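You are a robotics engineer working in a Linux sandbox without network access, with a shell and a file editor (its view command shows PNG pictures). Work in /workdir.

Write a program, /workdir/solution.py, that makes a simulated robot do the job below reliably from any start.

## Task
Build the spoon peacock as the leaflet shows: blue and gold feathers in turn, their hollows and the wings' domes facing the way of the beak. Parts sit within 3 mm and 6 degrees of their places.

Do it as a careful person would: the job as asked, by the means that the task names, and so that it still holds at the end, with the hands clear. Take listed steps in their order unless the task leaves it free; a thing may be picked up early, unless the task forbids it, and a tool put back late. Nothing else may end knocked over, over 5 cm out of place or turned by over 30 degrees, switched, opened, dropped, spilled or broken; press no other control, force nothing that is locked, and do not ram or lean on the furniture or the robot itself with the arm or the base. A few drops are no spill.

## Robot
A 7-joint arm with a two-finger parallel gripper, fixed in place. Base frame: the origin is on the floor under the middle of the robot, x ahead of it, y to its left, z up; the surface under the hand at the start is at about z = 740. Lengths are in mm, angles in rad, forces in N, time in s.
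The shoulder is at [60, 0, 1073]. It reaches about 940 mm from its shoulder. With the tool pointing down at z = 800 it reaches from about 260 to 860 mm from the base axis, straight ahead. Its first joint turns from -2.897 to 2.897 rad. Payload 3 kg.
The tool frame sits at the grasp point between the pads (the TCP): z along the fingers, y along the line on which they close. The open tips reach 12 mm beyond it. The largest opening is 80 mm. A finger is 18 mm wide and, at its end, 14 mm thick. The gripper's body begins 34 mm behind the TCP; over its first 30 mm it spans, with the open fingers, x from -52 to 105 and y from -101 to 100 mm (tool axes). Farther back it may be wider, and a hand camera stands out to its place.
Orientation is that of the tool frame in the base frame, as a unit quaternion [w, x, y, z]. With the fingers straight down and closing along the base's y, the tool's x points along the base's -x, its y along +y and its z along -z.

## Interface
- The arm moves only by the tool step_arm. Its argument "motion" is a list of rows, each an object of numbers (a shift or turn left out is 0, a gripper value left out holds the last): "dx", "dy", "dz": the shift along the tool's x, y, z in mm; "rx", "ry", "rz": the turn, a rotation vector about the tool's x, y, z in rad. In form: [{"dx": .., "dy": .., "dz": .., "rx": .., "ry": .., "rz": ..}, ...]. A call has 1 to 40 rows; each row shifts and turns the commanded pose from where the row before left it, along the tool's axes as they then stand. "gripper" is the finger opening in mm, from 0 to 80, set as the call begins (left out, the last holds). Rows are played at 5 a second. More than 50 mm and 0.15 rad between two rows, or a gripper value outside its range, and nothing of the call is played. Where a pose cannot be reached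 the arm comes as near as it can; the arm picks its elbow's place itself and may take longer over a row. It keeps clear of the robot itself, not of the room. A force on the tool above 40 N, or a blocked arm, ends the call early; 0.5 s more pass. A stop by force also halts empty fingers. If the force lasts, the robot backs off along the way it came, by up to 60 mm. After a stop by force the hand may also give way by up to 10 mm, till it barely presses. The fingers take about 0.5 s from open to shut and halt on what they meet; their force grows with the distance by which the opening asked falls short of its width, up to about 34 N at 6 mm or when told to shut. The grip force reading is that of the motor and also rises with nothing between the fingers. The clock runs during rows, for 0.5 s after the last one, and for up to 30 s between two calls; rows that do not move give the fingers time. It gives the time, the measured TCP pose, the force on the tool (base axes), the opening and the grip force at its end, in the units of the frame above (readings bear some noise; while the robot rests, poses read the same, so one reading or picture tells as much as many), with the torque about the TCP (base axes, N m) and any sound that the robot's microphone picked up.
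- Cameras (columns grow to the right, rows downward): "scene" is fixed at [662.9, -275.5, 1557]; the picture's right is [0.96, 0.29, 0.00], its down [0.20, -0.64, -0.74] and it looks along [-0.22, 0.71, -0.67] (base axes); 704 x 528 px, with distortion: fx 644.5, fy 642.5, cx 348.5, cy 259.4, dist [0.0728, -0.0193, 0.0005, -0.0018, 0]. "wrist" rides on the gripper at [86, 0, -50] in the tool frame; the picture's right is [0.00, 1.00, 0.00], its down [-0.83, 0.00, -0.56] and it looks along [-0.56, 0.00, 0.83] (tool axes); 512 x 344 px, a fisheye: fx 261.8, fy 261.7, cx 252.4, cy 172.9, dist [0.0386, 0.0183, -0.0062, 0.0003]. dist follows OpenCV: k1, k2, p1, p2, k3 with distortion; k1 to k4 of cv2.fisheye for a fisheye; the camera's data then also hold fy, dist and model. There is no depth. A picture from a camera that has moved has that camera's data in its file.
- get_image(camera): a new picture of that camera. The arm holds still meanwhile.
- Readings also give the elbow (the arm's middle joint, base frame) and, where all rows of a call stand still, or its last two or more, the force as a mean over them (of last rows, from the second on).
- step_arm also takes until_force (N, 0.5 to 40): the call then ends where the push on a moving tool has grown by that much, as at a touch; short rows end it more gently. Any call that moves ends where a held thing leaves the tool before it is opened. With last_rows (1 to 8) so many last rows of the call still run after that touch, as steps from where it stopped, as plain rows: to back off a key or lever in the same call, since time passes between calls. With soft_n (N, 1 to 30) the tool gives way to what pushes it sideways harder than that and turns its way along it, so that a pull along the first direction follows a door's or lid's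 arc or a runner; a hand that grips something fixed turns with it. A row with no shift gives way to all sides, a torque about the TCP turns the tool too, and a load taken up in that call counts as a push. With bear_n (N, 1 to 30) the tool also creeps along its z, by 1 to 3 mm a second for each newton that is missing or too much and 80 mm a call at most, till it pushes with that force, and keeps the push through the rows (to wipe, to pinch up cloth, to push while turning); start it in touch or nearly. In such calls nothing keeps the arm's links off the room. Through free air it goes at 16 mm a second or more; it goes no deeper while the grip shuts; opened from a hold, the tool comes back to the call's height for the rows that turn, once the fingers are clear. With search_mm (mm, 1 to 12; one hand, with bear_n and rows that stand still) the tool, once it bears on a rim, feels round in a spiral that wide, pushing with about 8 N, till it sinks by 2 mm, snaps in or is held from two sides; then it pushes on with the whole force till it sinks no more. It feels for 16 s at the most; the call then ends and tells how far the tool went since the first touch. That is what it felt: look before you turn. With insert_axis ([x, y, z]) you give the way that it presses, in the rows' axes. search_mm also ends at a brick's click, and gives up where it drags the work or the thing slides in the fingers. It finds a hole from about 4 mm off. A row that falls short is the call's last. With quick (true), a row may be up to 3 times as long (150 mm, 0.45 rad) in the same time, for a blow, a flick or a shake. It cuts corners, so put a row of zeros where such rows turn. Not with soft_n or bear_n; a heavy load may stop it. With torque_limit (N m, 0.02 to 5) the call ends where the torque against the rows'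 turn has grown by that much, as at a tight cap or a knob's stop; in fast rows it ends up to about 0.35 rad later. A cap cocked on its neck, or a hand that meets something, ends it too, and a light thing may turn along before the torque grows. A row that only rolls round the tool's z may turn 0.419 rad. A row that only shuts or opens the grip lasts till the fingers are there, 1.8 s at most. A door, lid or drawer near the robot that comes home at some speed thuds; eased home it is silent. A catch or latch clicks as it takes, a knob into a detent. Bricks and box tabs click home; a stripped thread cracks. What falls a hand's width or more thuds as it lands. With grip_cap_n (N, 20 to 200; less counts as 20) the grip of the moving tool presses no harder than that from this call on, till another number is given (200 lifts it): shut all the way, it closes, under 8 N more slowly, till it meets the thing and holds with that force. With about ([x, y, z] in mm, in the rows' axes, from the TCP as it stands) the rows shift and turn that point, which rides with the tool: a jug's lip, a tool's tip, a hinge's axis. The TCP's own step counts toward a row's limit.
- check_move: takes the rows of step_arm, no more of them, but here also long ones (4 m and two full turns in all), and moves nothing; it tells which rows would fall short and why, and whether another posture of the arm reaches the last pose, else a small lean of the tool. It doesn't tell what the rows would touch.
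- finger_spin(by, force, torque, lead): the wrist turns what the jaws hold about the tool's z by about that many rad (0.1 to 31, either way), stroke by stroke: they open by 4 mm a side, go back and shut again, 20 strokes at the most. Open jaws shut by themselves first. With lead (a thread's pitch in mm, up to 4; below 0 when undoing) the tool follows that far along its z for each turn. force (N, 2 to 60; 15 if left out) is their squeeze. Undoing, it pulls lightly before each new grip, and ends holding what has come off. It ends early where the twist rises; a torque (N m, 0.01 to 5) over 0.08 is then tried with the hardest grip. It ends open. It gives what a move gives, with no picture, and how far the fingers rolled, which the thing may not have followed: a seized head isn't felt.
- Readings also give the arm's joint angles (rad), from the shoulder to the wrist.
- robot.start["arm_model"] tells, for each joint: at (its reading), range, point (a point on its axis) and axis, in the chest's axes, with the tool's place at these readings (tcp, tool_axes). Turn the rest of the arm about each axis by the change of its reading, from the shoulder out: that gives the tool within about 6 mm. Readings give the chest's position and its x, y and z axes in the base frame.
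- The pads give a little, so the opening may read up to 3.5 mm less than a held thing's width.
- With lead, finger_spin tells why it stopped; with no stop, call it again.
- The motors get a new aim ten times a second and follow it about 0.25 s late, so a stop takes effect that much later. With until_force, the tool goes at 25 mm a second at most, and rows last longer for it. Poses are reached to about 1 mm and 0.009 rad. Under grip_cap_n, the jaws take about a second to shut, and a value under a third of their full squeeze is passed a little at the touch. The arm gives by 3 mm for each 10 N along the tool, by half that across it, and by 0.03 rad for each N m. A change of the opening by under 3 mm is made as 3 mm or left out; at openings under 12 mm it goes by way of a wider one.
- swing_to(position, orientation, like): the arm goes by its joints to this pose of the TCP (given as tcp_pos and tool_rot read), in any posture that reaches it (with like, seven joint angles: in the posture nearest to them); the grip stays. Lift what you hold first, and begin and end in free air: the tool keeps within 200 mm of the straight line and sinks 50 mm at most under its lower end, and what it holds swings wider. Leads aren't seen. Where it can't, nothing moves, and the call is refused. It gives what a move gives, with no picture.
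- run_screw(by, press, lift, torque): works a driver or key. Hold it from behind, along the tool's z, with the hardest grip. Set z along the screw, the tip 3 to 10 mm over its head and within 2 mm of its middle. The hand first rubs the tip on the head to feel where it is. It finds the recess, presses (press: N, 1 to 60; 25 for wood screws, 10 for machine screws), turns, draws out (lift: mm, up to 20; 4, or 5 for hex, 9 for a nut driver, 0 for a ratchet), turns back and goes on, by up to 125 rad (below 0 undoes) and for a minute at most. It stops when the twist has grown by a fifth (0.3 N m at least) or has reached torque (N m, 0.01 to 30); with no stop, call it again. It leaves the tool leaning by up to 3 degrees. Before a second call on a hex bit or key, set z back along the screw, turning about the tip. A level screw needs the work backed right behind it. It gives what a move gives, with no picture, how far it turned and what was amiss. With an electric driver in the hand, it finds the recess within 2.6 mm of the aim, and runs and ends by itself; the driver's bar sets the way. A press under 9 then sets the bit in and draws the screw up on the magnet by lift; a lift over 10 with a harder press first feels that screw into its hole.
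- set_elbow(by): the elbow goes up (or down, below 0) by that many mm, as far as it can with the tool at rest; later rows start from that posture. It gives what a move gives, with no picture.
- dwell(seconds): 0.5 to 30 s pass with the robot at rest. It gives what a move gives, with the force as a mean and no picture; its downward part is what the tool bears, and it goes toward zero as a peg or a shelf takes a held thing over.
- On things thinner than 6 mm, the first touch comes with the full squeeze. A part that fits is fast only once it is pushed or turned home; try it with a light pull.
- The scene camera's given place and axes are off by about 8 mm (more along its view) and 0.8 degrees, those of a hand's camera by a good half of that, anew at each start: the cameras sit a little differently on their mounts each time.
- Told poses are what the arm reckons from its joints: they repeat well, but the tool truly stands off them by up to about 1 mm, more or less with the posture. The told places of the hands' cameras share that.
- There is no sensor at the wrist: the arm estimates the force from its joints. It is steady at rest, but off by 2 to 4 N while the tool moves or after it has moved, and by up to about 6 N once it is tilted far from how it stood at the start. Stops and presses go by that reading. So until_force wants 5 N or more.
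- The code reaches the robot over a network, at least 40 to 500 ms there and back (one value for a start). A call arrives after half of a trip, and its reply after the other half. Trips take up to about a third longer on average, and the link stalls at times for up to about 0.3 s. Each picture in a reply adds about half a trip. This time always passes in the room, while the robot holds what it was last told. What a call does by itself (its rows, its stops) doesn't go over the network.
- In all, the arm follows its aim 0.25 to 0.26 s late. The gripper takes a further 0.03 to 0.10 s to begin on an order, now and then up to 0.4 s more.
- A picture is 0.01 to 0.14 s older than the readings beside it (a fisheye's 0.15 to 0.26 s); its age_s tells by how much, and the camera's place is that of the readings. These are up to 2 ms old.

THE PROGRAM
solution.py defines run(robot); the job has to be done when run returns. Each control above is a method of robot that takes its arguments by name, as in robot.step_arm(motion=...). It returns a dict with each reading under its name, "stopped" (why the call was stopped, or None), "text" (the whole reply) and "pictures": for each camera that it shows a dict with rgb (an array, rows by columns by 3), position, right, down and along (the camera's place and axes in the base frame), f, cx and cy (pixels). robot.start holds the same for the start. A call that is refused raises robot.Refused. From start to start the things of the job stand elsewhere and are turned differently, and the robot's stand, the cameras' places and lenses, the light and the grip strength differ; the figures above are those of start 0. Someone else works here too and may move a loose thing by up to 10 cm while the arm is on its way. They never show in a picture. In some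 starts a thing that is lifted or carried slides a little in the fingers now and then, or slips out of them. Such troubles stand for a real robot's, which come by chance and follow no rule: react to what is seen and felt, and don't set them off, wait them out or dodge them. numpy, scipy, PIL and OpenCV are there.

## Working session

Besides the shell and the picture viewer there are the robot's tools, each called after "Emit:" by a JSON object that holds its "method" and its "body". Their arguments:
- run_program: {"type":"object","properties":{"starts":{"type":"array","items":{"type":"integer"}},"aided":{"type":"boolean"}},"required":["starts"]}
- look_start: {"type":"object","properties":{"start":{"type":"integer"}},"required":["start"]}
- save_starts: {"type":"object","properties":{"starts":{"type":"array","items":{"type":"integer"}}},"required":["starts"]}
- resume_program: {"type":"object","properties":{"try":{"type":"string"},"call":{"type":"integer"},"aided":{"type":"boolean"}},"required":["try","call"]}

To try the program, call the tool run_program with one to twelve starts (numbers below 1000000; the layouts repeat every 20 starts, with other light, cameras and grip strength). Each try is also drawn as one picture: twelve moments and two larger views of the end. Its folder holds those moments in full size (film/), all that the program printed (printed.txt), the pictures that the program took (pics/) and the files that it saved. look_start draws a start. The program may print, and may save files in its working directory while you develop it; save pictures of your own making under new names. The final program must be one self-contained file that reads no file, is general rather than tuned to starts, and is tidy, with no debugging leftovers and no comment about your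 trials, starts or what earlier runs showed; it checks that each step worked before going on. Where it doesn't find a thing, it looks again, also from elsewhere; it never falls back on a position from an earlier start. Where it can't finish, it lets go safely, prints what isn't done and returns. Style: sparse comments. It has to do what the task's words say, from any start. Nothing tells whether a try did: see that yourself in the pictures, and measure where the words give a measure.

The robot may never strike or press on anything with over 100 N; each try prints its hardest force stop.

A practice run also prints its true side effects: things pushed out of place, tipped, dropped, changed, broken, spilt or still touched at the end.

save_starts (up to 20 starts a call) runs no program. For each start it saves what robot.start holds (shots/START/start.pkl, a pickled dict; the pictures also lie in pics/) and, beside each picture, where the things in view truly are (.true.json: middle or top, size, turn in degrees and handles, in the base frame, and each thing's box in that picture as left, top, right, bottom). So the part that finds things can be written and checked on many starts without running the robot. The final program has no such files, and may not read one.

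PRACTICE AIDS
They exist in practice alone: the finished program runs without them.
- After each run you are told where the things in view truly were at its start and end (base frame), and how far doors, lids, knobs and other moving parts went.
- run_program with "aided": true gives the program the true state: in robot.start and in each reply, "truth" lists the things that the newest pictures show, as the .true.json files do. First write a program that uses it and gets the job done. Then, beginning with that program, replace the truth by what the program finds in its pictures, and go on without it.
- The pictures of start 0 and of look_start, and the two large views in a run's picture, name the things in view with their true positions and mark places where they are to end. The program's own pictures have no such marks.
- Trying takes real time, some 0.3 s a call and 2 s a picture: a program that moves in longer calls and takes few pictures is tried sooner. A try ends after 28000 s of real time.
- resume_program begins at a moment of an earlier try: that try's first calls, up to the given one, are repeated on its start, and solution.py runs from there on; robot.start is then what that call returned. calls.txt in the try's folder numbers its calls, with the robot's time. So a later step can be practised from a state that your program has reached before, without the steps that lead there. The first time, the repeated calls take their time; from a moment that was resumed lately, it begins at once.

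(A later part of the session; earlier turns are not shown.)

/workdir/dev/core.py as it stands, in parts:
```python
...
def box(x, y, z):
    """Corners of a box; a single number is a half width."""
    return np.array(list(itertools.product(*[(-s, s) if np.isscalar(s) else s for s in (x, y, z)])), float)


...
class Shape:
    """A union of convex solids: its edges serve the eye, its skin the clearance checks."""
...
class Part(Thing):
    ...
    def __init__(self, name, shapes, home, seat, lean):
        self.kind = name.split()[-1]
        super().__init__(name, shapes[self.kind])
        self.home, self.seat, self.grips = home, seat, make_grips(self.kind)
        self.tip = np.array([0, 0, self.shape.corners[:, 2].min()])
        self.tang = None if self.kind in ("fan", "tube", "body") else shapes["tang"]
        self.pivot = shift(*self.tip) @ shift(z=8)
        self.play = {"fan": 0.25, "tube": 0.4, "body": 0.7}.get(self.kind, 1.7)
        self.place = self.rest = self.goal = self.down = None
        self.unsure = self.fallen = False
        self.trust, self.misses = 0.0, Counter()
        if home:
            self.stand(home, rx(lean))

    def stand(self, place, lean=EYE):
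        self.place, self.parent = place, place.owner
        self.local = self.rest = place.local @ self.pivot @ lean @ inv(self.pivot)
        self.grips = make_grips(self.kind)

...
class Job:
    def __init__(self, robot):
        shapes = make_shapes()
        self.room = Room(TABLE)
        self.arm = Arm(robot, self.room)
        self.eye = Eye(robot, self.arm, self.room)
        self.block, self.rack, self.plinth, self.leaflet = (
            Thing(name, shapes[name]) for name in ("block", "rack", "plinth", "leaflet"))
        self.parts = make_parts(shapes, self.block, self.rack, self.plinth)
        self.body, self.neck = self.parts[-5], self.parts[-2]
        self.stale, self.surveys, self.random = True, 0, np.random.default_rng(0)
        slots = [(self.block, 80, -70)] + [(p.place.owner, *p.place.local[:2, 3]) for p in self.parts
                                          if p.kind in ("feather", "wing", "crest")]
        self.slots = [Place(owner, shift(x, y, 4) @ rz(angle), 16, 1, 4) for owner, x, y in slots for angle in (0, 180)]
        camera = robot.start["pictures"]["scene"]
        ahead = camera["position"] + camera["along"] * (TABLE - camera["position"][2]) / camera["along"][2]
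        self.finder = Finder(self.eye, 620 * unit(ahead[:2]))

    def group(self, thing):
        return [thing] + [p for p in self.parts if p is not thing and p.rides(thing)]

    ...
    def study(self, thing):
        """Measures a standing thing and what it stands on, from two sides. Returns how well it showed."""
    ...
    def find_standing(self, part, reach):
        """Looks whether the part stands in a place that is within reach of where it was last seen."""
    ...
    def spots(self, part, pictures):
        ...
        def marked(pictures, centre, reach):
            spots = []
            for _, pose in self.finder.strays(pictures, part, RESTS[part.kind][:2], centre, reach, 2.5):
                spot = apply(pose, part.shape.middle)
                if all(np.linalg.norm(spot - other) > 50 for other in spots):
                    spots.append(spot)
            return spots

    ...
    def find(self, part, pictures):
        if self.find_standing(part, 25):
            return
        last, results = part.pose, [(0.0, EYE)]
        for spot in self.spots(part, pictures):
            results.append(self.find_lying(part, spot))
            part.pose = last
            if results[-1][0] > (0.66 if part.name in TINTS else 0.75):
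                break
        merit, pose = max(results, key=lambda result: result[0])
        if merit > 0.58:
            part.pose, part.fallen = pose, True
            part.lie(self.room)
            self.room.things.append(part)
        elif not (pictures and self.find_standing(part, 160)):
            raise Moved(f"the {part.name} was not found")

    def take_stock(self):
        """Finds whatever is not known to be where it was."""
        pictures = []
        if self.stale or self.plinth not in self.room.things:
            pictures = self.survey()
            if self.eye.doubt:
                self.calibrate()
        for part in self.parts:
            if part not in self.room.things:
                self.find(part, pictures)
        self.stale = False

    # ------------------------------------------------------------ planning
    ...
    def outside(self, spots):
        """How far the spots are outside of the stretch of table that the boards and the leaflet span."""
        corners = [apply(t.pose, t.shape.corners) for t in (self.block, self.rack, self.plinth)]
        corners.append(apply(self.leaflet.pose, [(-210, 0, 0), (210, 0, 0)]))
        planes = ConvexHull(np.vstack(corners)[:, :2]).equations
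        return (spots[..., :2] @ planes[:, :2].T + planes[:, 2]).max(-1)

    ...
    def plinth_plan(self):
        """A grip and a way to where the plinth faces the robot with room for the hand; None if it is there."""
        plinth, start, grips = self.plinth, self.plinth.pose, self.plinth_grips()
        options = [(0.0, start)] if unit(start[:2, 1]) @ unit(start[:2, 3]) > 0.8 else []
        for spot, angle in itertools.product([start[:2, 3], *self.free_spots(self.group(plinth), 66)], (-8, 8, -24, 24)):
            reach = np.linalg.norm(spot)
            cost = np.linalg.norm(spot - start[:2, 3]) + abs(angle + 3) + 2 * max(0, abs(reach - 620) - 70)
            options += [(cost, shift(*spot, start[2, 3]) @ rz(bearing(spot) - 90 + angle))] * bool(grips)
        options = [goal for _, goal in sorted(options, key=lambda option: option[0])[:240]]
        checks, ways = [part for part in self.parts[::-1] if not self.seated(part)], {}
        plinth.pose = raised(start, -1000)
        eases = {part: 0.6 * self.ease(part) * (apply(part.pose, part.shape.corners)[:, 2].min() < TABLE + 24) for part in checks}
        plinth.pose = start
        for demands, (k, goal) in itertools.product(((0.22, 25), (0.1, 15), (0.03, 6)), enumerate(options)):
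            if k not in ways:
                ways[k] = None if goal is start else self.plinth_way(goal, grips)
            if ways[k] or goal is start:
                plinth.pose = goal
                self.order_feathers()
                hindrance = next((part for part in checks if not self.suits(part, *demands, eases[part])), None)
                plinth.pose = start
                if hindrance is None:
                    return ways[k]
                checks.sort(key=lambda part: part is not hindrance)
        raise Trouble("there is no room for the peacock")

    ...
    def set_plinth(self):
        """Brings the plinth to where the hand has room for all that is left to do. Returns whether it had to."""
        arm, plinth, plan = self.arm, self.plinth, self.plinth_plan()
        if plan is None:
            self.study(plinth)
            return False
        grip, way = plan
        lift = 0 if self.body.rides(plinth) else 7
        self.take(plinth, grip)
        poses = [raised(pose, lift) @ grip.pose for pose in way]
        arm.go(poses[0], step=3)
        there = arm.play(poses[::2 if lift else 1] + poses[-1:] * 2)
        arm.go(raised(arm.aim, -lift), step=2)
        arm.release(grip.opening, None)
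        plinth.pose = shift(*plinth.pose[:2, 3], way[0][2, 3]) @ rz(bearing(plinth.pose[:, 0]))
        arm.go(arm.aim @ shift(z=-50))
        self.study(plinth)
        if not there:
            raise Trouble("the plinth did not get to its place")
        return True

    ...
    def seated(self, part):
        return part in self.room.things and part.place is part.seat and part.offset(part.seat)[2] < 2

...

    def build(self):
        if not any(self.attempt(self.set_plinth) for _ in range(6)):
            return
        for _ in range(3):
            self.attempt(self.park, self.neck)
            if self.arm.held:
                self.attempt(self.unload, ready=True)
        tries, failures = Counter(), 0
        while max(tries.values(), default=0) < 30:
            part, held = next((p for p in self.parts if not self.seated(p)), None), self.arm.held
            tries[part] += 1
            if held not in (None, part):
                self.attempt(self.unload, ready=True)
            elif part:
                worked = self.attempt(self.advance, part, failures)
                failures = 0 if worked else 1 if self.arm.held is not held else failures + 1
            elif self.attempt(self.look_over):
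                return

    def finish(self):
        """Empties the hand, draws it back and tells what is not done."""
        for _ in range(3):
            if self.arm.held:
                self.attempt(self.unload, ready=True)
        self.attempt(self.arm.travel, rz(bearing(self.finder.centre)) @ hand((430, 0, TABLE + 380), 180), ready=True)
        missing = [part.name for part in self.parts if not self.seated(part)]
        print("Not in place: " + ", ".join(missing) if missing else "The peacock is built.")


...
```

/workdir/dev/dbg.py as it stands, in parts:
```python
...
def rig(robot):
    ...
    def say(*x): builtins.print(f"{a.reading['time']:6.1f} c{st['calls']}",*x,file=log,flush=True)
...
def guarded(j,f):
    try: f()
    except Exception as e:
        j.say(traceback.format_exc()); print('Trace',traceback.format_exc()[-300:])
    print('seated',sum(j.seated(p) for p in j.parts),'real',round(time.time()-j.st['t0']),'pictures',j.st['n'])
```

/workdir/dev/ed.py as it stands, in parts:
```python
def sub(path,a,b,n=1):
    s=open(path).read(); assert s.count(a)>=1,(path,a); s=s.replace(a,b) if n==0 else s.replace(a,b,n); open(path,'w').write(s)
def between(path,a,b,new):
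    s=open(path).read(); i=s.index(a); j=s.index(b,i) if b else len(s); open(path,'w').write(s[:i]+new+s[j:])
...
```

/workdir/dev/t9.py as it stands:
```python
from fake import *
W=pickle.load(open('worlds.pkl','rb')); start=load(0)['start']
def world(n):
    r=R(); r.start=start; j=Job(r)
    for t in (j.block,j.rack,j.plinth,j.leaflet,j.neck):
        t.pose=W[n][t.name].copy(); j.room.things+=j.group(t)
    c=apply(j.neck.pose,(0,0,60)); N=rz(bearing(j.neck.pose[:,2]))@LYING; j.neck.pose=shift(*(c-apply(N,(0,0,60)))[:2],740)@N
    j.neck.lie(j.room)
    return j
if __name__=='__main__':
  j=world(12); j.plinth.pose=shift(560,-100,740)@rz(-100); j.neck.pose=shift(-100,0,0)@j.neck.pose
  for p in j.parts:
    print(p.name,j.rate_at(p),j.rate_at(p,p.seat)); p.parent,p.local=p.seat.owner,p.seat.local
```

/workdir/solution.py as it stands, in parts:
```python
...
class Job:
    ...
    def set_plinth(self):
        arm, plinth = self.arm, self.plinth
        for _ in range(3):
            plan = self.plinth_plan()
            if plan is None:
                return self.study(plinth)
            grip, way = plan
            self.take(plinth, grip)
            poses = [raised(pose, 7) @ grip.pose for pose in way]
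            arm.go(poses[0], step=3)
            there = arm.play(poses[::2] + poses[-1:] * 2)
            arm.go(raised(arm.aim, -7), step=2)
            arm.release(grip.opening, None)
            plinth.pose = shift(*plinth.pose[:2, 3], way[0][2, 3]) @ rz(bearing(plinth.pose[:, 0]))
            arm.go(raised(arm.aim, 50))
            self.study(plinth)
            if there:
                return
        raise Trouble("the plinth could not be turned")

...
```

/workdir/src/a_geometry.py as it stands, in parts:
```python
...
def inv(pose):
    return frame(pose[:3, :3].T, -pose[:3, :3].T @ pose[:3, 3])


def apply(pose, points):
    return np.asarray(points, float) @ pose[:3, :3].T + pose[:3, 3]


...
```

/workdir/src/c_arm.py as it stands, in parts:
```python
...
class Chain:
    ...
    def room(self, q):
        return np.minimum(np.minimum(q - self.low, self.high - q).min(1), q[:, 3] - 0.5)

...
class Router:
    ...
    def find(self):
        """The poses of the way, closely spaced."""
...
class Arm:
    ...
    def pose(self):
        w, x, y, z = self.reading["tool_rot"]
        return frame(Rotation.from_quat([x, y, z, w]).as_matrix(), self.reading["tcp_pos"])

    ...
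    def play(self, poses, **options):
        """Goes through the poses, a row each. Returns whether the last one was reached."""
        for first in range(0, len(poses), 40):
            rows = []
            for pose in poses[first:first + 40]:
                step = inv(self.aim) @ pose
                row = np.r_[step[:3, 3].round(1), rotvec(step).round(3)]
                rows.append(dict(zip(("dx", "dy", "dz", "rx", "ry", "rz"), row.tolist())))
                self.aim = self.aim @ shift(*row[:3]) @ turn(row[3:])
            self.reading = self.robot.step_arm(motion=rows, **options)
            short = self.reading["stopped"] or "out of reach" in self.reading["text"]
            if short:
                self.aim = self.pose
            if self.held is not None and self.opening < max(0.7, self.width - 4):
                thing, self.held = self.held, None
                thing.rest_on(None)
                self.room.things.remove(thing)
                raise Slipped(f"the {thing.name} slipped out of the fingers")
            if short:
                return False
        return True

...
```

```bash
cd /workdir && cat dev/dbg.py dev/run1.py dev/smoke.py dev/lg.py dev/show.py dev/shots.py; cat build.py
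```

```text
import pickle, time, traceback, zlib, builtins
np.set_printoptions(precision=1,suppress=True,linewidth=220)
def rig(robot):
    j=Job(robot); a=j.arm; log=open('log.txt','w'); out=open('shots.pkl','wb'); st=dict(n=0,calls=0,truth=[],t0=time.time())
    pickle.dump(robot.start,out)
    def say(*x): builtins.print(f"{a.reading['time']:6.1f} c{st['calls']}",*x,file=log,flush=True)
    j.say=say; j.st=st
    for name in ('step_arm','get_image','set_elbow','dwell','swing_to'):
        def mk(f,name):
            def g(**k):
                r=f(**k); st['calls']+=1
                if r.get('truth'): st['truth']=r['truth']
                if name=='step_arm':
                    odd=[l for l in r['text'].split('\n') if 'sound' in l or 'heard' in l or 'out of reach' in l]
                    if r['stopped'] or odd: say('   !',r['stopped'],str(odd)[:200],'F',r['force'],'open',r['opening'])
                return r
            return g
        setattr(robot,name,mk(getattr(robot,name),name))
    look=j.eye.look
    def look2():
        p=look(); p.n=st['n']; st['n']+=1
        pickle.dump(dict(data=p.lens,tool=p.tool,opening=p.opening,truth=st['truth'],mount=j.eye.mount,read={k:v for k,v in a.reading.items() if k!='pictures'},calls=st['calls'],
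            things=[(t.name,t.pose,t.rides(a)) for t in j.room.things]),out); out.flush(); return p
    j.eye.look=look2
    fit=j.eye.fit
    def fit2(pictures,slacks,*x,**k):
        b={t:t.local for t in slacks}; r=fit(pictures,slacks,*x,**k)
        if len(pictures)<5 and not st.get('mute'): say('   fit',[getattr(p,'n','c') for p in pictures],*[f'{t.name} {s:.2f} {untwist(inv(b[t])@t.local)}' for t,s in zip(slacks,r)])
        return r
    j.eye.fit=fit2
    push=j.push
    def push2(part,place):
        refit=j.refit
        def refit2(*x,**k):
            r=refit(*x,**k); say('     at',part.offset(place),'F',place.pose[:3,:3].T@a.force); return r
        j.refit=refit2
        try: return push(part,place)
        finally: del j.refit
    j.push=push2
    def truth(t):
        c=apply(t.pose,(t.shape.corners.min(0)+t.shape.corners.max(0))/2); T=[x for x in st['truth'] if t.name in x['name']]
        if not T: return ''
        x=min(T,key=lambda x:np.linalg.norm(c-x['centre'])); return f"truth {apply(inv(j.plinth.pose),x['centre'])} off {t.pose[:3,:3].T@(x['centre']-c)} tilt {x['tilt']} vs {np.degrees(np.arccos(t.pose[2,2].clip(-1,1))):.1f}"
    j.truth=truth
    def wrap(o,name,after=None):
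        f=getattr(o,name)
        def g(*x,**k):
            say(name,*[getattr(v,'name','') for v in x]); r=f(*x,**k)
            if after: after(r,*x)
            return r
        setattr(o,name,g)
    def state(p): return dict(parts=[(q.name,getattr(q.parent,'name',None),q.local) for q in j.parts])
    wrap(j,'survey'); wrap(j,'calibrate'); wrap(j,'find',lambda r,t,*x:say('  ',untwist(t.pose),truth(t)))
    wrap(j,'lay'); wrap(j,'press'); wrap(j,'withdraw'); wrap(j,'rake',lambda r,t:say('   raked to',t.pose[:3,3])); wrap(j,'unload'); wrap(j,'look_over')
    seize=a.seize
    def seize2(t,w):
        r=seize(t,w)
        if not r: say('   open',a.opening,'not',w)
        return r
    a.seize=seize2
    wrap(j,'set_plinth',lambda r:say('  ',untwist(j.plinth.pose)))
    wrap(j,'plan',lambda r,p,*x:say('   grip',p.grips.index(r[0]),'to',getattr(r[1].owner,'name',None),untwist(r[1].local)) if r else say('   grip none'))
    wrap(j,'take',lambda r,t,g:say('   open',a.opening,'err',untwist(t.local@g.pose),'q',np.array(a.reading['joint angles']),'F',a.force))
    wrap(j,'inspect',lambda r,p:say('  ',truth(p),'open',a.opening,'vs grip',untwist(p.local@st['grip'].pose)))
    creep=a.creep
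    def creep2(goals,point=(0,0,0),**k):
        go=a.go; tr=[]
        def go2(g,**kk):
            r=go(g,**kk); G=goals[min(len(tr),len(goals)-1)]; tr.append(G[:3,:3].T@(apply(G,point)-apply(a.pose,point))); return r
        a.go=go2
        try: r=creep(goals,point,**k)
        finally: del a.go
        say('   creep',*tr); return r
    a.creep=creep2
    def muted(name):
        f=getattr(j,name)
        def g(*x):
            st['mute']=1
            try: r=f(*x)
            finally: st['mute']=0
            say('   ',name,np.round(r,2)); return r
        setattr(j,name,g)
    muted('study'); muted('fit_held')
    fl=j.find_lying
    def fl2(p,spot):
        st['mute']=1; n=st['n']
        try: r=fl(p,spot)
        finally: st['mute']=0
        keep=p.pose; p.pose=r[1]; say('   lying',n,spot,round(r[0],2),r[1][2,:3],truth(p)); p.pose=keep; return r
    j.find_lying=fl2
    travel=a.travel
    def travel2(goal):
        try: travel(goal)
        except Trouble as e:
            pickle.dump(dict(goal=goal,aim=a.aim,read={k:v for k,v in a.reading.items() if k!='pictures'},mount=j.eye.mount,things=[(t.name,t.pose,t.rides(a)) for t in j.room.things]),open(f"route{st['calls']}.pkl",'wb')); raise
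        e=untwist(inv(a.aim)@a.pose)
        if np.linalg.norm(e[:3])>1.2: say('   drift',e)
    a.travel=travel2
    attempt=j.attempt
    def attempt2(step,*x,**k):
        def step2(*x):
            try: step(*x)
            except Trouble as e: say('TROUBLE',type(e).__name__,e,[f.name for f in traceback.extract_tb(e.__traceback__) if f.name not in('g','step2')],a.pose[:3,3]); raise
        return attempt(step2,*x,**k)
    j.attempt=attempt2
    take=j.take
    def take2(t,g): st['grip']=g; return take(t,g)
    j.take=take2
    wrap(j,'insert',lambda r,p,pl,m:say('  ',untwist(inv(pl.pose)@p.pose),'q',np.array(a.reading['joint angles']),'F',a.force))
    wrap(j,'study',lambda r,t:say('  ',t.offset(t.place) if getattr(t,'place',None) else '',truth(t)))
    seen=Counter()
    def quiet(*x):
        t=' '.join(map(str,x)); seen[t]+=1
        if seen[t]==1 and len(seen)<7 or t.startswith(('Not in','The pea','seated','Trace')): builtins.print(t[-330:])
    globals()['print']=quiet
    return j
def guarded(j,f):
    try: f()
    except Exception as e:
        j.say(traceback.format_exc()); print('Trace',traceback.format_exc()[-300:])
    print('seated',sum(j.seated(p) for p in j.parts),'real',round(time.time()-j.st['t0']),'pictures',j.st['n'])
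def run(robot):
    j=rig(robot)
    guarded(j,lambda:(j.build(),j.finish()))
"""Runs the built solution.py with its logging rig on the kinematic stand-in (perfect eye)."""
import sys,os,runpy,time
sys.path.insert(0,'/workdir/dev'); os.chdir('/workdir/dev')
import sim
os.makedirs('/tmp/smoke',exist_ok=True); os.chdir('/tmp/smoke')
import types
m=types.ModuleType('sol'); exec(compile(open('/workdir/solution.py').read(),'solution.py','exec'),m.__dict__)
for k in ('Job','Trouble','Chain'): setattr(sim,k,getattr(m,k))
j=sim.make(int(sys.argv[1]) if len(sys.argv)>1 else 19); rb=j.rb
rb.get_image=rb.dwell=rb.swing_to=None; rb.Refused=KeyError
look=j.eye.look
def look2(): p=look(); p.tool=j.arm.pose; p.opening=0; return p
j.eye.look=look2
m.Job=lambda robot:j
m.run(rb); print(*j.row); print(open('log.txt').read()[-300:] if os.path.exists('log.txt') else '')
import sys,re,glob
# lg.py run t0 t1 [regex to keep]
L=open(glob.glob(f'/workdir/runs/{sys.argv[1]}*')[0]+'/log.txt').read().split('\n'); t0,t1=float(sys.argv[2]),float(sys.argv[3])
keep=sys.argv[4] if len(sys.argv)>4 else r'TROUBLE|  at |  ! |truth|take |open |grip |NOT F|fit_held|drag|lay |press|survey'
last=''
for l in L:
    m=re.match(r'\s*([\d.]+) c(\d+) (.*)',l)
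    if not m or not t0<=float(m[1])<=t1 or not re.search(keep,l): continue
    s=re.sub(r'\s+',' ',m[3]).replace('[ ','[').replace(' ]',']'); s=re.sub(r'-0\.(?=[ \]])','0',s); s=re.sub(r'\.(?=[ \]])','',s)
    s=re.sub(r'stopped in row (\d+): the force on the tool changed.*got \[\]',r'force row \1',s); s=re.sub(r' q \[.*?\]','',s)
    if s!=last: print(round(float(m[1])),s[:190])
    last=s
from shots import *
r=Run(sys.argv[1]); ims=[]
for k in map(int,sys.argv[2:]):
    r.scene(k); ims.append(label(draw(r.eye,r.pic(k),r.room.things,1),k))
sheet(ims,3,'../v/a.png')
from fake import *
import glob
class Run:
    def __init__(s,n):
        d=glob.glob(f'/workdir/runs/{n}*')[0]; f=open(d+'/shots.pkl','rb'); s.start=pickle.load(f); s.shots=[]
        while True:
            try: s.shots.append(pickle.load(f))
            except EOFError: break
        s.room,s.arm,s.eye=setup(s.start)
    def pic(s,k):
        p=s.shots[k]; P=Picture(p['data'],p['tool'],p['opening']); P.n=k; return P
    def scene(s,k):
        p=s.shots[k]; s.arm.reading=p['read']; s.eye.mount=p['mount']; s.room.things[:]=[]
        for n,P,held in p['things']:
            t=Thing(n,S[n.split()[-1]],None,P)
            if held: t.rest_on(s.arm); s.held=t
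            s.room.things.append(t)
    def get(s,n,at=None):
        at=s.arm.pose[:3,3] if at is None else at
        return min([t for t in s.room.things if n in t.name],key=lambda t:np.linalg.norm(apply(t.pose,t.shape.corners.mean(0))-at))
def crop(eye,p,things,centre,half=45,k=4,gain=1.3):
    im=draw(eye,p,things,k,gain); u,v=(p.project(apply(inv(p.tool@eye.mount),centre))*k).astype(int)
    im=cv2.copyMakeBorder(im,*[half*k*2]*4,cv2.BORDER_CONSTANT); u+=half*k*2; v+=half*k*2
    return im[v-half*k:v+half*k,u-half*k:u+half*k]
def comp(r,k,n=3):
    d=dict(r.shots[k]['data']); d['rgb']=np.max([r.shots[k+i]['data']['rgb'] for i in range(n)],axis=0); return Picture(d,r.shots[k]['tool'],r.shots[k]['opening'])
def restore(r,k):
    """Job with the things as they were believed to be at picture k."""
    rb=R(); rb.start=r.start; j=Job(rb); p=r.shots[k]; j.arm.reading=p['read']; j.arm.aim=j.arm.pose; j.eye.mount=p['mount']; j.eye.doubt=0
    pool=[j.block,j.rack,j.plinth,j.leaflet]+list(j.parts)
    for n,P,held in p['things']:
        t=next(t for t in pool if t.name==n); pool.remove(t); t.parent=None; t.local=P; j.room.things.append(t)
        if held: t.rest_on(j.arm); j.arm.held=t
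    for t in j.parts:
        if t.parent is None and t.place is not None and t in j.room.things:
            for pl in [q.seat for q in j.parts if q.kind==t.kind]+j.slots+[t.place]:
                if np.linalg.norm((pl.pose-t.pose)[:3,3])<5 and pl.pose[:3,0]@t.pose[:3,0]>0: t.place=pl; t.rest_on(pl.owner); t.rest=t.local; break
    return j
def plan_view(j,path='/workdir/v/a.png',extra=(),scale=1.0):
    """Top view of the believed world."""
    pts=[apply(t.pose,t.shape.skin) for t in j.room.things]; allp=np.vstack(pts); lo=allp.min(0)-40; hi=allp.max(0)+40
    im=np.full((int((hi[0]-lo[0])*scale),int((hi[1]-lo[1])*scale),3),255,np.uint8)
    for P,c in [(p,None) for p in pts]+[(np.atleast_2d(e),(0,0,255)) for e in extra]:
        for p in P[np.argsort(P[:,2])]:
            h=np.clip((p[2]-740)/200,0,1); cv2.circle(im,(int((hi[1]-p[1])*scale),int((hi[0]-p[0])*scale)),1,c or (int(200*(1-h)),int(150*h+40),int(255*h*.5)),-1)
    cv2.imwrite(path,im); return im
import glob,sys
core=''.join(open(f).read() for f in sorted(glob.glob('/workdir/src/*.py')))
open('/workdir/dev/core.py','w').write(core)
if len(sys.argv)>1:
    extra=''.join('\n\n'+open(f).read() for f in sys.argv[1:] if f!='final')
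    open('/workdir/solution.py','w').write(core+extra)
```

```bash
cd /workdir && cat dev/sim.py dev/simdrop.py dev/all.sh dev/ed.py; ls runs | tail -30; df -h . | tail -1
```

```text
"""Offline kinematic stand-in: perfect eye, min-norm arm."""
from t9 import *
import traceback, collections
class Fake:
    def __init__(s):
        s.start=start; s.chain=Chain(start); s.q=np.array(start['joint angles']); s.open=80.; s.t=0.; s.width=0; s.calls=0
        s.cmd=s.chain.forward(s.q[None])[0][0]; s.short=0; s.gap=(99,''); s.job=None
    def read(s,text=''):
        P=s.cmd; x,y,z,w=Rotation.from_matrix(P[:3,:3]).as_quat()
        return {'time':s.t,'tcp_pos':P[:3,3].tolist(),'tool_rot':[w,x,y,z],'force':[0,0,0],'opening':s.open,'joint angles':s.q.tolist(),'stopped':None,'text':text}
    def step_arm(s,motion,gripper=None,until_force=None):
        s.calls+=1; s.t+=0.8+0.2*len(motion); assert 1<=len(motion)<=40
        if gripper is not None: assert 0<=gripper<=80; s.open=max(gripper,s.width if gripper==0 else 0)
        a=s.job.arm; cloud=s.job.room.cloud(a.carried()); load=a.load()
        for r in motion:
            d=np.array([r[k] for k in ('dx','dy','dz')]); w=np.array([r[k] for k in ('rx','ry','rz')])
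            assert np.linalg.norm(d)<=50 and np.linalg.norm(w)<=0.15,(d,w)
            goal=s.cmd@shift(*d)@turn(w); L=line(s.cmd,goal,10,3); q=s.chain.follow(s.q,np.array(L+[goal]*4))
            if q is None or np.linalg.norm((s.chain.forward(q[-1:])[0][0]-goal)[:3,3])>3:
                s.short+=1; s.log('SHORT',s.q); return s.read('out of reach')
            s.q,s.cmd=q[-1],goal
            if s.watch:
                g=s.job.room.clearance([goal],s.open,cloud,s.chain.balls(q[-1:]),load)[0]
                if g<s.gap[0]: s.gap=(g,s.doing)
        return s.read()
    def set_elbow(s,by):
        s.calls+=1; s.t+=1; s.q=s.chain.solve(s.cmd[None],s.q)[0][0]; return s.read()
def make(n,verbose=False):
    w=world(n); rb=Fake(); rb.start=dict(start,**{k:v for k,v in rb.read().items()}); j=Job(rb); rb.job=j; rb.watch=False; rb.doing=''; j.rb=rb
    j.row=[]; rb.log=lambda *x:(j.row.append(x[0]),verbose and print(*x))
    j.true={}; j.looks=0
    def look(): j.looks+=1; p=R(); p.rgb=start['pictures']['wrist']['rgb']; p.lens=start['pictures']['wrist']; return p
    j.eye.look=look; j.eye.score=lambda *x:0.9; j.eye.fit=lambda P,sl,*a,**k:[0.9]*len(sl)
    def survey():
        j.surveys+=1; j.sweep(((520,-24,(-45,-15,15,45)),(700,-10,(-32,0,32))))
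        if j.plinth not in j.room.things:
            for t,u in zip((j.block,j.rack,j.plinth,j.leaflet),(w.block,w.rack,w.plinth,w.leaflet)): t.pose=u.pose; j.room.things+=j.group(t)
            j.neck.pose=w.neck.pose
        return []
    j.survey=survey
    def find(part,pictures):
        part.pose=j.true.pop(part,part.pose); j.look_at(apply(part.pose,part.shape.middle),200,((0,-30),(50,-10),(-50,-10))); part.lie(j.room); j.room.things.append(part)
    j.find=find
    take=j.take
    def take2(t,g):
        rb.width=g.width-.5; rb.doing=t.name; j.row.append(t.name.split()[-1][:2]+(str(t.grips.index(g)) if hasattr(t,'grips') else '')); take(t,g)
    j.take=take2
    travel=j.arm.travel
    def travel2(g):
        rb.watch=True
        try: travel(g)
        finally: rb.watch=False
    j.arm.travel=travel2
    rake=j.rake
    def rake2(p): j.row.append('RAKE'); rb.width=0; rake(p); p.pose=j.room.settled(p.shape,p.pose,20)
    j.rake=rake2
    lg=j.let_go
    def let_go(p,pl):
        if pl is not p.seat: j.row[-1]+='>'+(pl.owner.name[0] if pl.owner else 'T')
        lg(p,pl)
    j.let_go=let_go
    attempt=j.attempt
    def attempt2(step,*x,**k):
        def step2(*x):
            try: step(*x)
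            except Trouble as e:
                j.row.append('!'+str(e)[:22]+'@'+[f.name for f in traceback.extract_tb(e.__traceback__) if f.name not in('g','step2','travel','travel2','find','__init__')][-1]+'!'); raise
        return attempt(step2,*x,**k)
    j.attempt=attempt2
    return j
if __name__=='__main__':
    import io,contextlib
    for n in map(int,sys.argv[1:]):
        j=make(n); t0=time.time()
        with contextlib.redirect_stdout(io.StringIO()): j.build(); j.finish()
        P=j.plinth.pose
        print(n,'seated',sum(j.seated(p) for p in j.parts),f'r{np.hypot(*P[:2,3]):.0f} mv{np.linalg.norm((P-W[n]["plinth"])[:2,3]):.0f} t{j.rb.t:.0f} c{j.rb.calls} p{j.looks} cpu{time.time()-t0:.0f} gap {j.rb.gap[0]:.1f} {j.rb.gap[1]} |',*j.row,flush=True)
from sim import *
import io,contextlib
def trial(n,kind,seed):
    rnd=np.random.default_rng(seed); j=make(n); w=world(n)
    if n not in cache:
        with contextlib.redirect_stdout(io.StringIO()): j.attempt(j.set_plinth); j.attempt(j.park,j.neck); j.take_stock()
        cache[n]=(j.plinth.pose,j.neck.pose)
    j=make(n); j.survey(); j.plinth.pose,j.neck.pose=cache[n]; j.neck.lie(j.room); j.room.things.append(j.neck); j.stale=False; j.eye.doubt=0; j.order_feathers()
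    part=rnd.choice([p for p in j.parts if p.kind==kind])
    for p in j.parts[:j.parts.index(part)]: p.stand(p.seat)
    a,b=part.pose[:2,3],part.seat.pose[:2,3]; j.room.things.remove(part); cloud=cKDTree(j.room.cloud()); part.rest_on(None)
    while True:
        spot=a+(b-a)*rnd.uniform()+rnd.normal(size=2)*55
        pose=shift(*spot,760)@rz(rnd.uniform(0,360))@RESTS[kind][rnd.integers(len(RESTS[kind]))]@shift(*-part.shape.middle)
        pose=j.room.settled(part.shape,pose,36); pts=apply(pose,part.shape.skin)
        if cloud.query(pts+(0,0,8))[0].min()>5 and j.outside(spot)<40 and (apply(inv(j.leaflet.pose),pts)[:,1].max()<0): break
    part.pose=pose; j.row.clear(); failures=0
    with contextlib.redirect_stdout(io.StringIO()):
        for k in range(12):
            if j.seated(part): break
            held=j.arm.held; worked=j.attempt(j.advance,part,failures); failures=0 if worked else 1 if j.arm.held is not held else failures+1
    row=[x for k,x in enumerate(j.row) if not k or x!=j.row[k-1]]
    return j,part,pose,row
cache={}
if __name__=='__main__':
  for n in map(int,sys.argv[3:]):
    for kind in sys.argv[1].split(','):
        seed=n*100+int(sys.argv[2]); j,part,pose,row=trial(n,kind,seed+len(kind))
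        c=apply(pose,part.shape.middle)
        print(n,kind[:2],'ok ' if j.seated(part) else 'BAD',apply(inv(j.plinth.pose),c).round().astype(int),*row[:9],flush=True)
cd /workdir; python build.py; cd dev; export OMP_NUM_THREADS=1 OPENBLAS_NUM_THREADS=1
(timeout 560 python $1 0 2 4 6 8 10 12 14 16 18 >a.txt 2>&1 & timeout 560 python $1 1 3 5 7 9 11 13 15 17 19 > b.txt 2>&1; wait); cat a.txt b.txt
def sub(path,a,b,n=1):
    s=open(path).read(); assert s.count(a)>=1,(path,a); s=s.replace(a,b) if n==0 else s.replace(a,b,n); open(path,'w').write(s)
def between(path,a,b,new):
    s=open(path).read(); i=s.index(a); j=s.index(b,i) if b else len(s); open(path,'w').write(s[:i]+new+s[j:])
A,B,C,D,E,F,G,H,I=['/workdir/src/'+n+'.py' for n in 'a_geometry b_shapes c_arm d_eye e_survey f_parts g_job h_plan i_handle'.split()]
024_start46
024_start47
024_start48
024_start49
024_start50
024_start52
025_start40
025_start41
025_start42
025_start43
025_start44
025_start45
025_start46
025_start47
025_start48
025_start49
025_start50
025_start52
026_start40
026_start41
026_start42
026_start43
026_start44
026_start45
026_start46
026_start47
026_start48
026_start49
026_start50
026_start52
/dev/vda        252G  7.7G   74G  10% /
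```

```bash
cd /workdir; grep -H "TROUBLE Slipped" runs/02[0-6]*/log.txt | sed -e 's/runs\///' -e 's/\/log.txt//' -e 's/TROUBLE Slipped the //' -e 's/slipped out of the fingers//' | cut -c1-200
```

```text
022_start42: 291.6 c155 gold feather  ['advance', 'inspect', 'travel2', 'travel', 'play'] [ 587.8  312.6 1023.1]
022_start45: 442.6 c266 blue feather  ['advance', 'inspect', 'travel2', 'travel', 'play'] [647.3  67.8 942.3]
022_start47: 723.9 c429 wing  ['advance', 'inspect', 'travel2', 'travel', 'play'] [675.  615.9 968.9]
022_start49: 265.7 c150 gold feather  ['advance', 'inspect', 'travel2', 'travel', 'play'] [ 675.1 -185.2 1032.4]
022_start49: 466.4 c269 blue feather  ['advance', 'inspect', 'travel2', 'travel', 'play'] [ 398.9  161.8 1000.1]
022_start49: 558.9 c324 tube  ['advance', 'insert', 'travel2', 'travel', 'play'] [ 707.1 -185.3 1070.8]
024_start40: 858.1 c473 wing  ['advance', 'inspect', 'travel2', 'travel', 'play'] [487.6 600.4 927.6]
024_start40: 959.9 c514 wing  ['advance', 'inspect', 'travel2', 'travel', 'play'] [338.9 618.2 972.7]
024_start45: 457.5 c288 tube  ['advance', 'insert', 'travel2', 'travel', 'play'] [ 517.1 -428.   918.3]
024_start45: 502.0 c311 tube  ['advance', 'inspect', 'travel2', 'travel', 'play'] [ 574.1 -403.3  910.1]
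024_start46:1189.0 c581 neck  ['advance', 'inspect', 'travel2', 'travel', 'play'] [ 426.9  552.9 1139.6]
024_start47: 695.2 c396 blue feather  ['advance', 'lay', 'travel2', 'travel', 'play'] [424.9 552.5 826.3]
024_start47:1195.7 c694 neck  ['advance', 'insert', 'travel2', 'travel', 'play'] [355.7 591.1 991.5]
026_start46:1041.2 c508 neck  ['advance', 'inspect', 'travel2', 'travel', 'play'] [345.3 197.7 978. ]
026_start47: 343.7 c181 blue feather  ['advance', 'insert', 'travel2', 'travel', 'play'] [499.2 577.3 994.3]
026_start50: 774.0 c490 neck  ['advance', 'insert', 'travel2', 'travel', 'play'] [175.9 631.7 916.1]
```

```bash
cd /workdir && PYTHONPATH=dev python - <<'E'
from ed import *
sub(F,"self.trust, self.misses = 0.0, Counter()","self.trust, self.misses, self.searched = 0.0, Counter(), []")
sub(G,"self.stale, self.surveys, self.random = True, 0, np.random.default_rng(0)","self.stale, self.surveys, self.losses, self.site = True, 0, 0, None\n        self.random = np.random.default_rng(0)")
sub(G,"""                if all(np.linalg.norm(spot - other) > 50 for other in spots):
""","""                fresh = all(np.linalg.norm(spot - other) > 50 for other in spots + part.searched)
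                if fresh and self.outside(spot) < 170 and np.hypot(*spot[:2]) > 230:
""")
sub(G,"""            part.pose = last
            if results[-1][0]""","""            part.pose = last
            part.searched += [spot] * (results[-1][0] < 0.45)
            if results[-1][0]""")
sub(G,"""        elif not (pictures and self.find_standing(part, 160)):
            raise""","""        elif not (pictures and self.find_standing(part, 160)):
            self.losses += 1
            raise""")
sub(G,"""                self.find(part, pictures)
        self.stale = False""","""                self.find(part, pictures)
                self.losses, part.searched = 0, []
        self.stale = False""")
sub(H,"""        for demands, (k, goal) in itertools.product(((0.22, 25), (0.1, 15), (0.03, 6)), enumerate(options)):
""","""        levels = ((0.22, 25), (0.1, 15), (0.03, 6))[len(self.group(plinth)) > 1:]
        for demands, (k, goal) in itertools.product(levels, enumerate(options)):
""")
sub(I,"""        arm, plinth, plan = self.arm, self.plinth, self.plinth_plan()
        if plan is None:
            self.study(plinth)
            return False
        grip, way = plan
""","""        arm, plinth = self.arm, self.plinth
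        self.site, plan = plinth.pose, self.plinth_plan()
        if plan is None:
            self.study(plinth)
            return False
        grip, way = plan
        self.site = way[-1]
""")
sub(I,"""        self.site, plan = plinth.pose, self.plinth_plan()
""","""        self.site = plinth.pose
        plan = self.plinth_plan()
""")
between(I,"    def build(self):","    def finish(self):",'''    def build(self):
        if not any(self.attempt(self.set_plinth) for _ in range(6)):
            return
        for _ in range(3):
            self.attempt(self.park, self.neck)
            if self.arm.held:
                self.attempt(self.unload, ready=True)
        tries, failures = Counter(), 0
        while max(tries.values(), default=0) < 30 and self.losses < 5:
            part, held = next((p for p in self.parts if not self.seated(p)), None), self.arm.held
            tries[part] += 1
            if held not in (None, part):
                self.attempt(self.unload, ready=True)
            elif self.stale:
                self.attempt(self.take_stock)
            elif part and not held and np.linalg.norm((self.plinth.pose - self.site)[:2] * (100, 100, 0, 1)) > 30:
                self.attempt(self.set_plinth)
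            elif part:
                worked = self.attempt(self.advance, part, failures)
                failures = 0 if worked else 1 if self.arm.held is not held else failures + 1
            elif self.attempt(self.look_over):
                return

''')
E
cat > dev/run2.py <<'E'
def inject(j, robot, chance):
    """Practice only: opens the fingers on the way, to try the recovery."""
    a=j.arm; rnd=np.random.default_rng(int(robot.start['pictures']['scene']['rgb'].sum())+SEED); st=dict(left=1e9,moving=False,n=Counter())
    pick=j.pick
    def pick2(p,g):
        st['left']=rnd.uniform(30,450) if rnd.uniform()<chance.get(p.kind,0.3)*0.4**st['n'][p] else 1e9
        return pick(p,g)
    j.pick=pick2
    travel=a.travel
    def travel2(g):
        st['moving']=True
        try: travel(g)
        finally: st['moving']=False
    a.travel=travel2
    play=a.play
    def play2(poses,**o):
        if st['moving'] and isinstance(a.held,Part) and st['left']<1e8:
            P=np.array([a.aim]+list(poses))[:,:3,3]; d=np.cumsum(np.linalg.norm(np.diff(P,axis=0),axis=1)); k=int(np.searchsorted(d,st['left']))
            st['left']-=d[-1]
            if k<len(poses):
                st['left']=1e9; st['n'][a.held]+=1
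                if k: play(poses[:k])
                j.say('DROP',a.held.name,a.pose[:3,3],'rel',apply(inv(j.plinth.pose),a.pose[:3,3]))
                play([poses[k]]*2,gripper=float(min(80,a.opening+10))); a.grip(0)
                return False
        return play(poses,**o)
    a.play=play2
    attempt=j.attempt; fails=Counter()
    def attempt2(step,*x,**k):
        r=attempt(step,*x,**k)
        p=next((p for p in j.parts if not j.seated(p)),None)
        fails[p]+=not r
        if p and (j.losses>=3 or fails[p]>=12) and p.kind in('feather','wing') and a.held is None and p.place is not p.seat and j.site is not None:
            j.say('GIVE UP',p.name); builtins.print('gave up',p.name); j.losses=0
            if p in j.room.things: j.room.things.remove(p)
            p.stand(p.seat); p.shape=Shape([box(1,1,(0,2))]); j.room.things.append(p)
        return r
    j.attempt=attempt2
SEED=1
def run(robot):
    j=rig(robot); inject(j,robot,dict(fan=.3,feather=.22,tube=.3,body=.35,wing=.35,neck=.35,crest=.4))
    guarded(j,lambda:(j.build(),j.finish()))
E
python build.py dev/dbg.py dev/run1.py && cd /workdir && time python dev/smoke.py
```

```text
The peacock is built.
seated 15 real 20 pictures 171
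pl fa0 fe0 fe0 fe0 fe0 fe0 fe0 fe0 tu1 tu3 bo2 wi0 wi2 ne6>r ne1 cr0
. 0. 0. 0. 0.]
 752.0 c317    fit [168, 169, 170] plinth 0.90 [0. 0. 0. 0. 0. 0.] body 0.90 [0. 0. 0. 0. 0. 0.] neck 0.90 [0. 0. 0. 0. 0. 0.]
 752.0 c317    fit [168, 169, 170] plinth 0.90 [0. 0. 0. 0. 0. 0.] body 0.90 [0. 0. 0. 0. 0. 0.] neck 0.90 [0. 0. 0. 0. 0. 0.] crest 0.90 [0. 0. 0. 0. 0. 0.]

real	0m22.339s
user	0m23.254s
sys	0m0.165s
```

```bash
cd /workdir && python build.py dev/dbg.py dev/run2.py && python dev/smoke.py 3 2>&1 | cut -c1-300; rm -rf /tmp/src_027; cp -r src /tmp/src_027; cd dev; export OMP_NUM_THREADS=1 OPENBLAS_NUM_THREADS=1; (nohup python simdrop.py fan,feather,tube,body,wing,neck,crest 1 0 2 4 6 8 10 12 14 16 18 > /tmp/sd_a.txt 2>&1 &) ; (nohup python simdrop.py fan,feather,tube,body,wing,neck,crest 1 1 3 5 7 9 11 13 15 17 19 > /tmp/sd_b.txt 2>&1 &); grep -c DROP /tmp/smoke/log.txt
```

```text
The peacock is built.
seated 15 real 29 pictures 176
pl ne7>T fa0 fe0 fe0 fe0 fe2 fe0 fe0 fe0 tu1 tu3 bo2 wi0 wi2 ne6>r ne1 cr0
. 0. 0. 0. 0.]
 813.2 c345    fit [173, 174, 175] plinth 0.90 [0. 0. 0. 0. 0. 0.] body 0.90 [0. 0. 0. 0. 0. 0.] neck 0.90 [0. 0. 0. 0. 0. 0.]
 813.2 c345    fit [173, 174, 175] plinth 0.90 [0. 0. 0. 0. 0. 0.] body 0.90 [0. 0. 0. 0. 0. 0.] neck 0.90 [0. 0. 0. 0. 0. 0.] crest 0.90 [0. 0. 0. 0. 0. 0.]

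4
```

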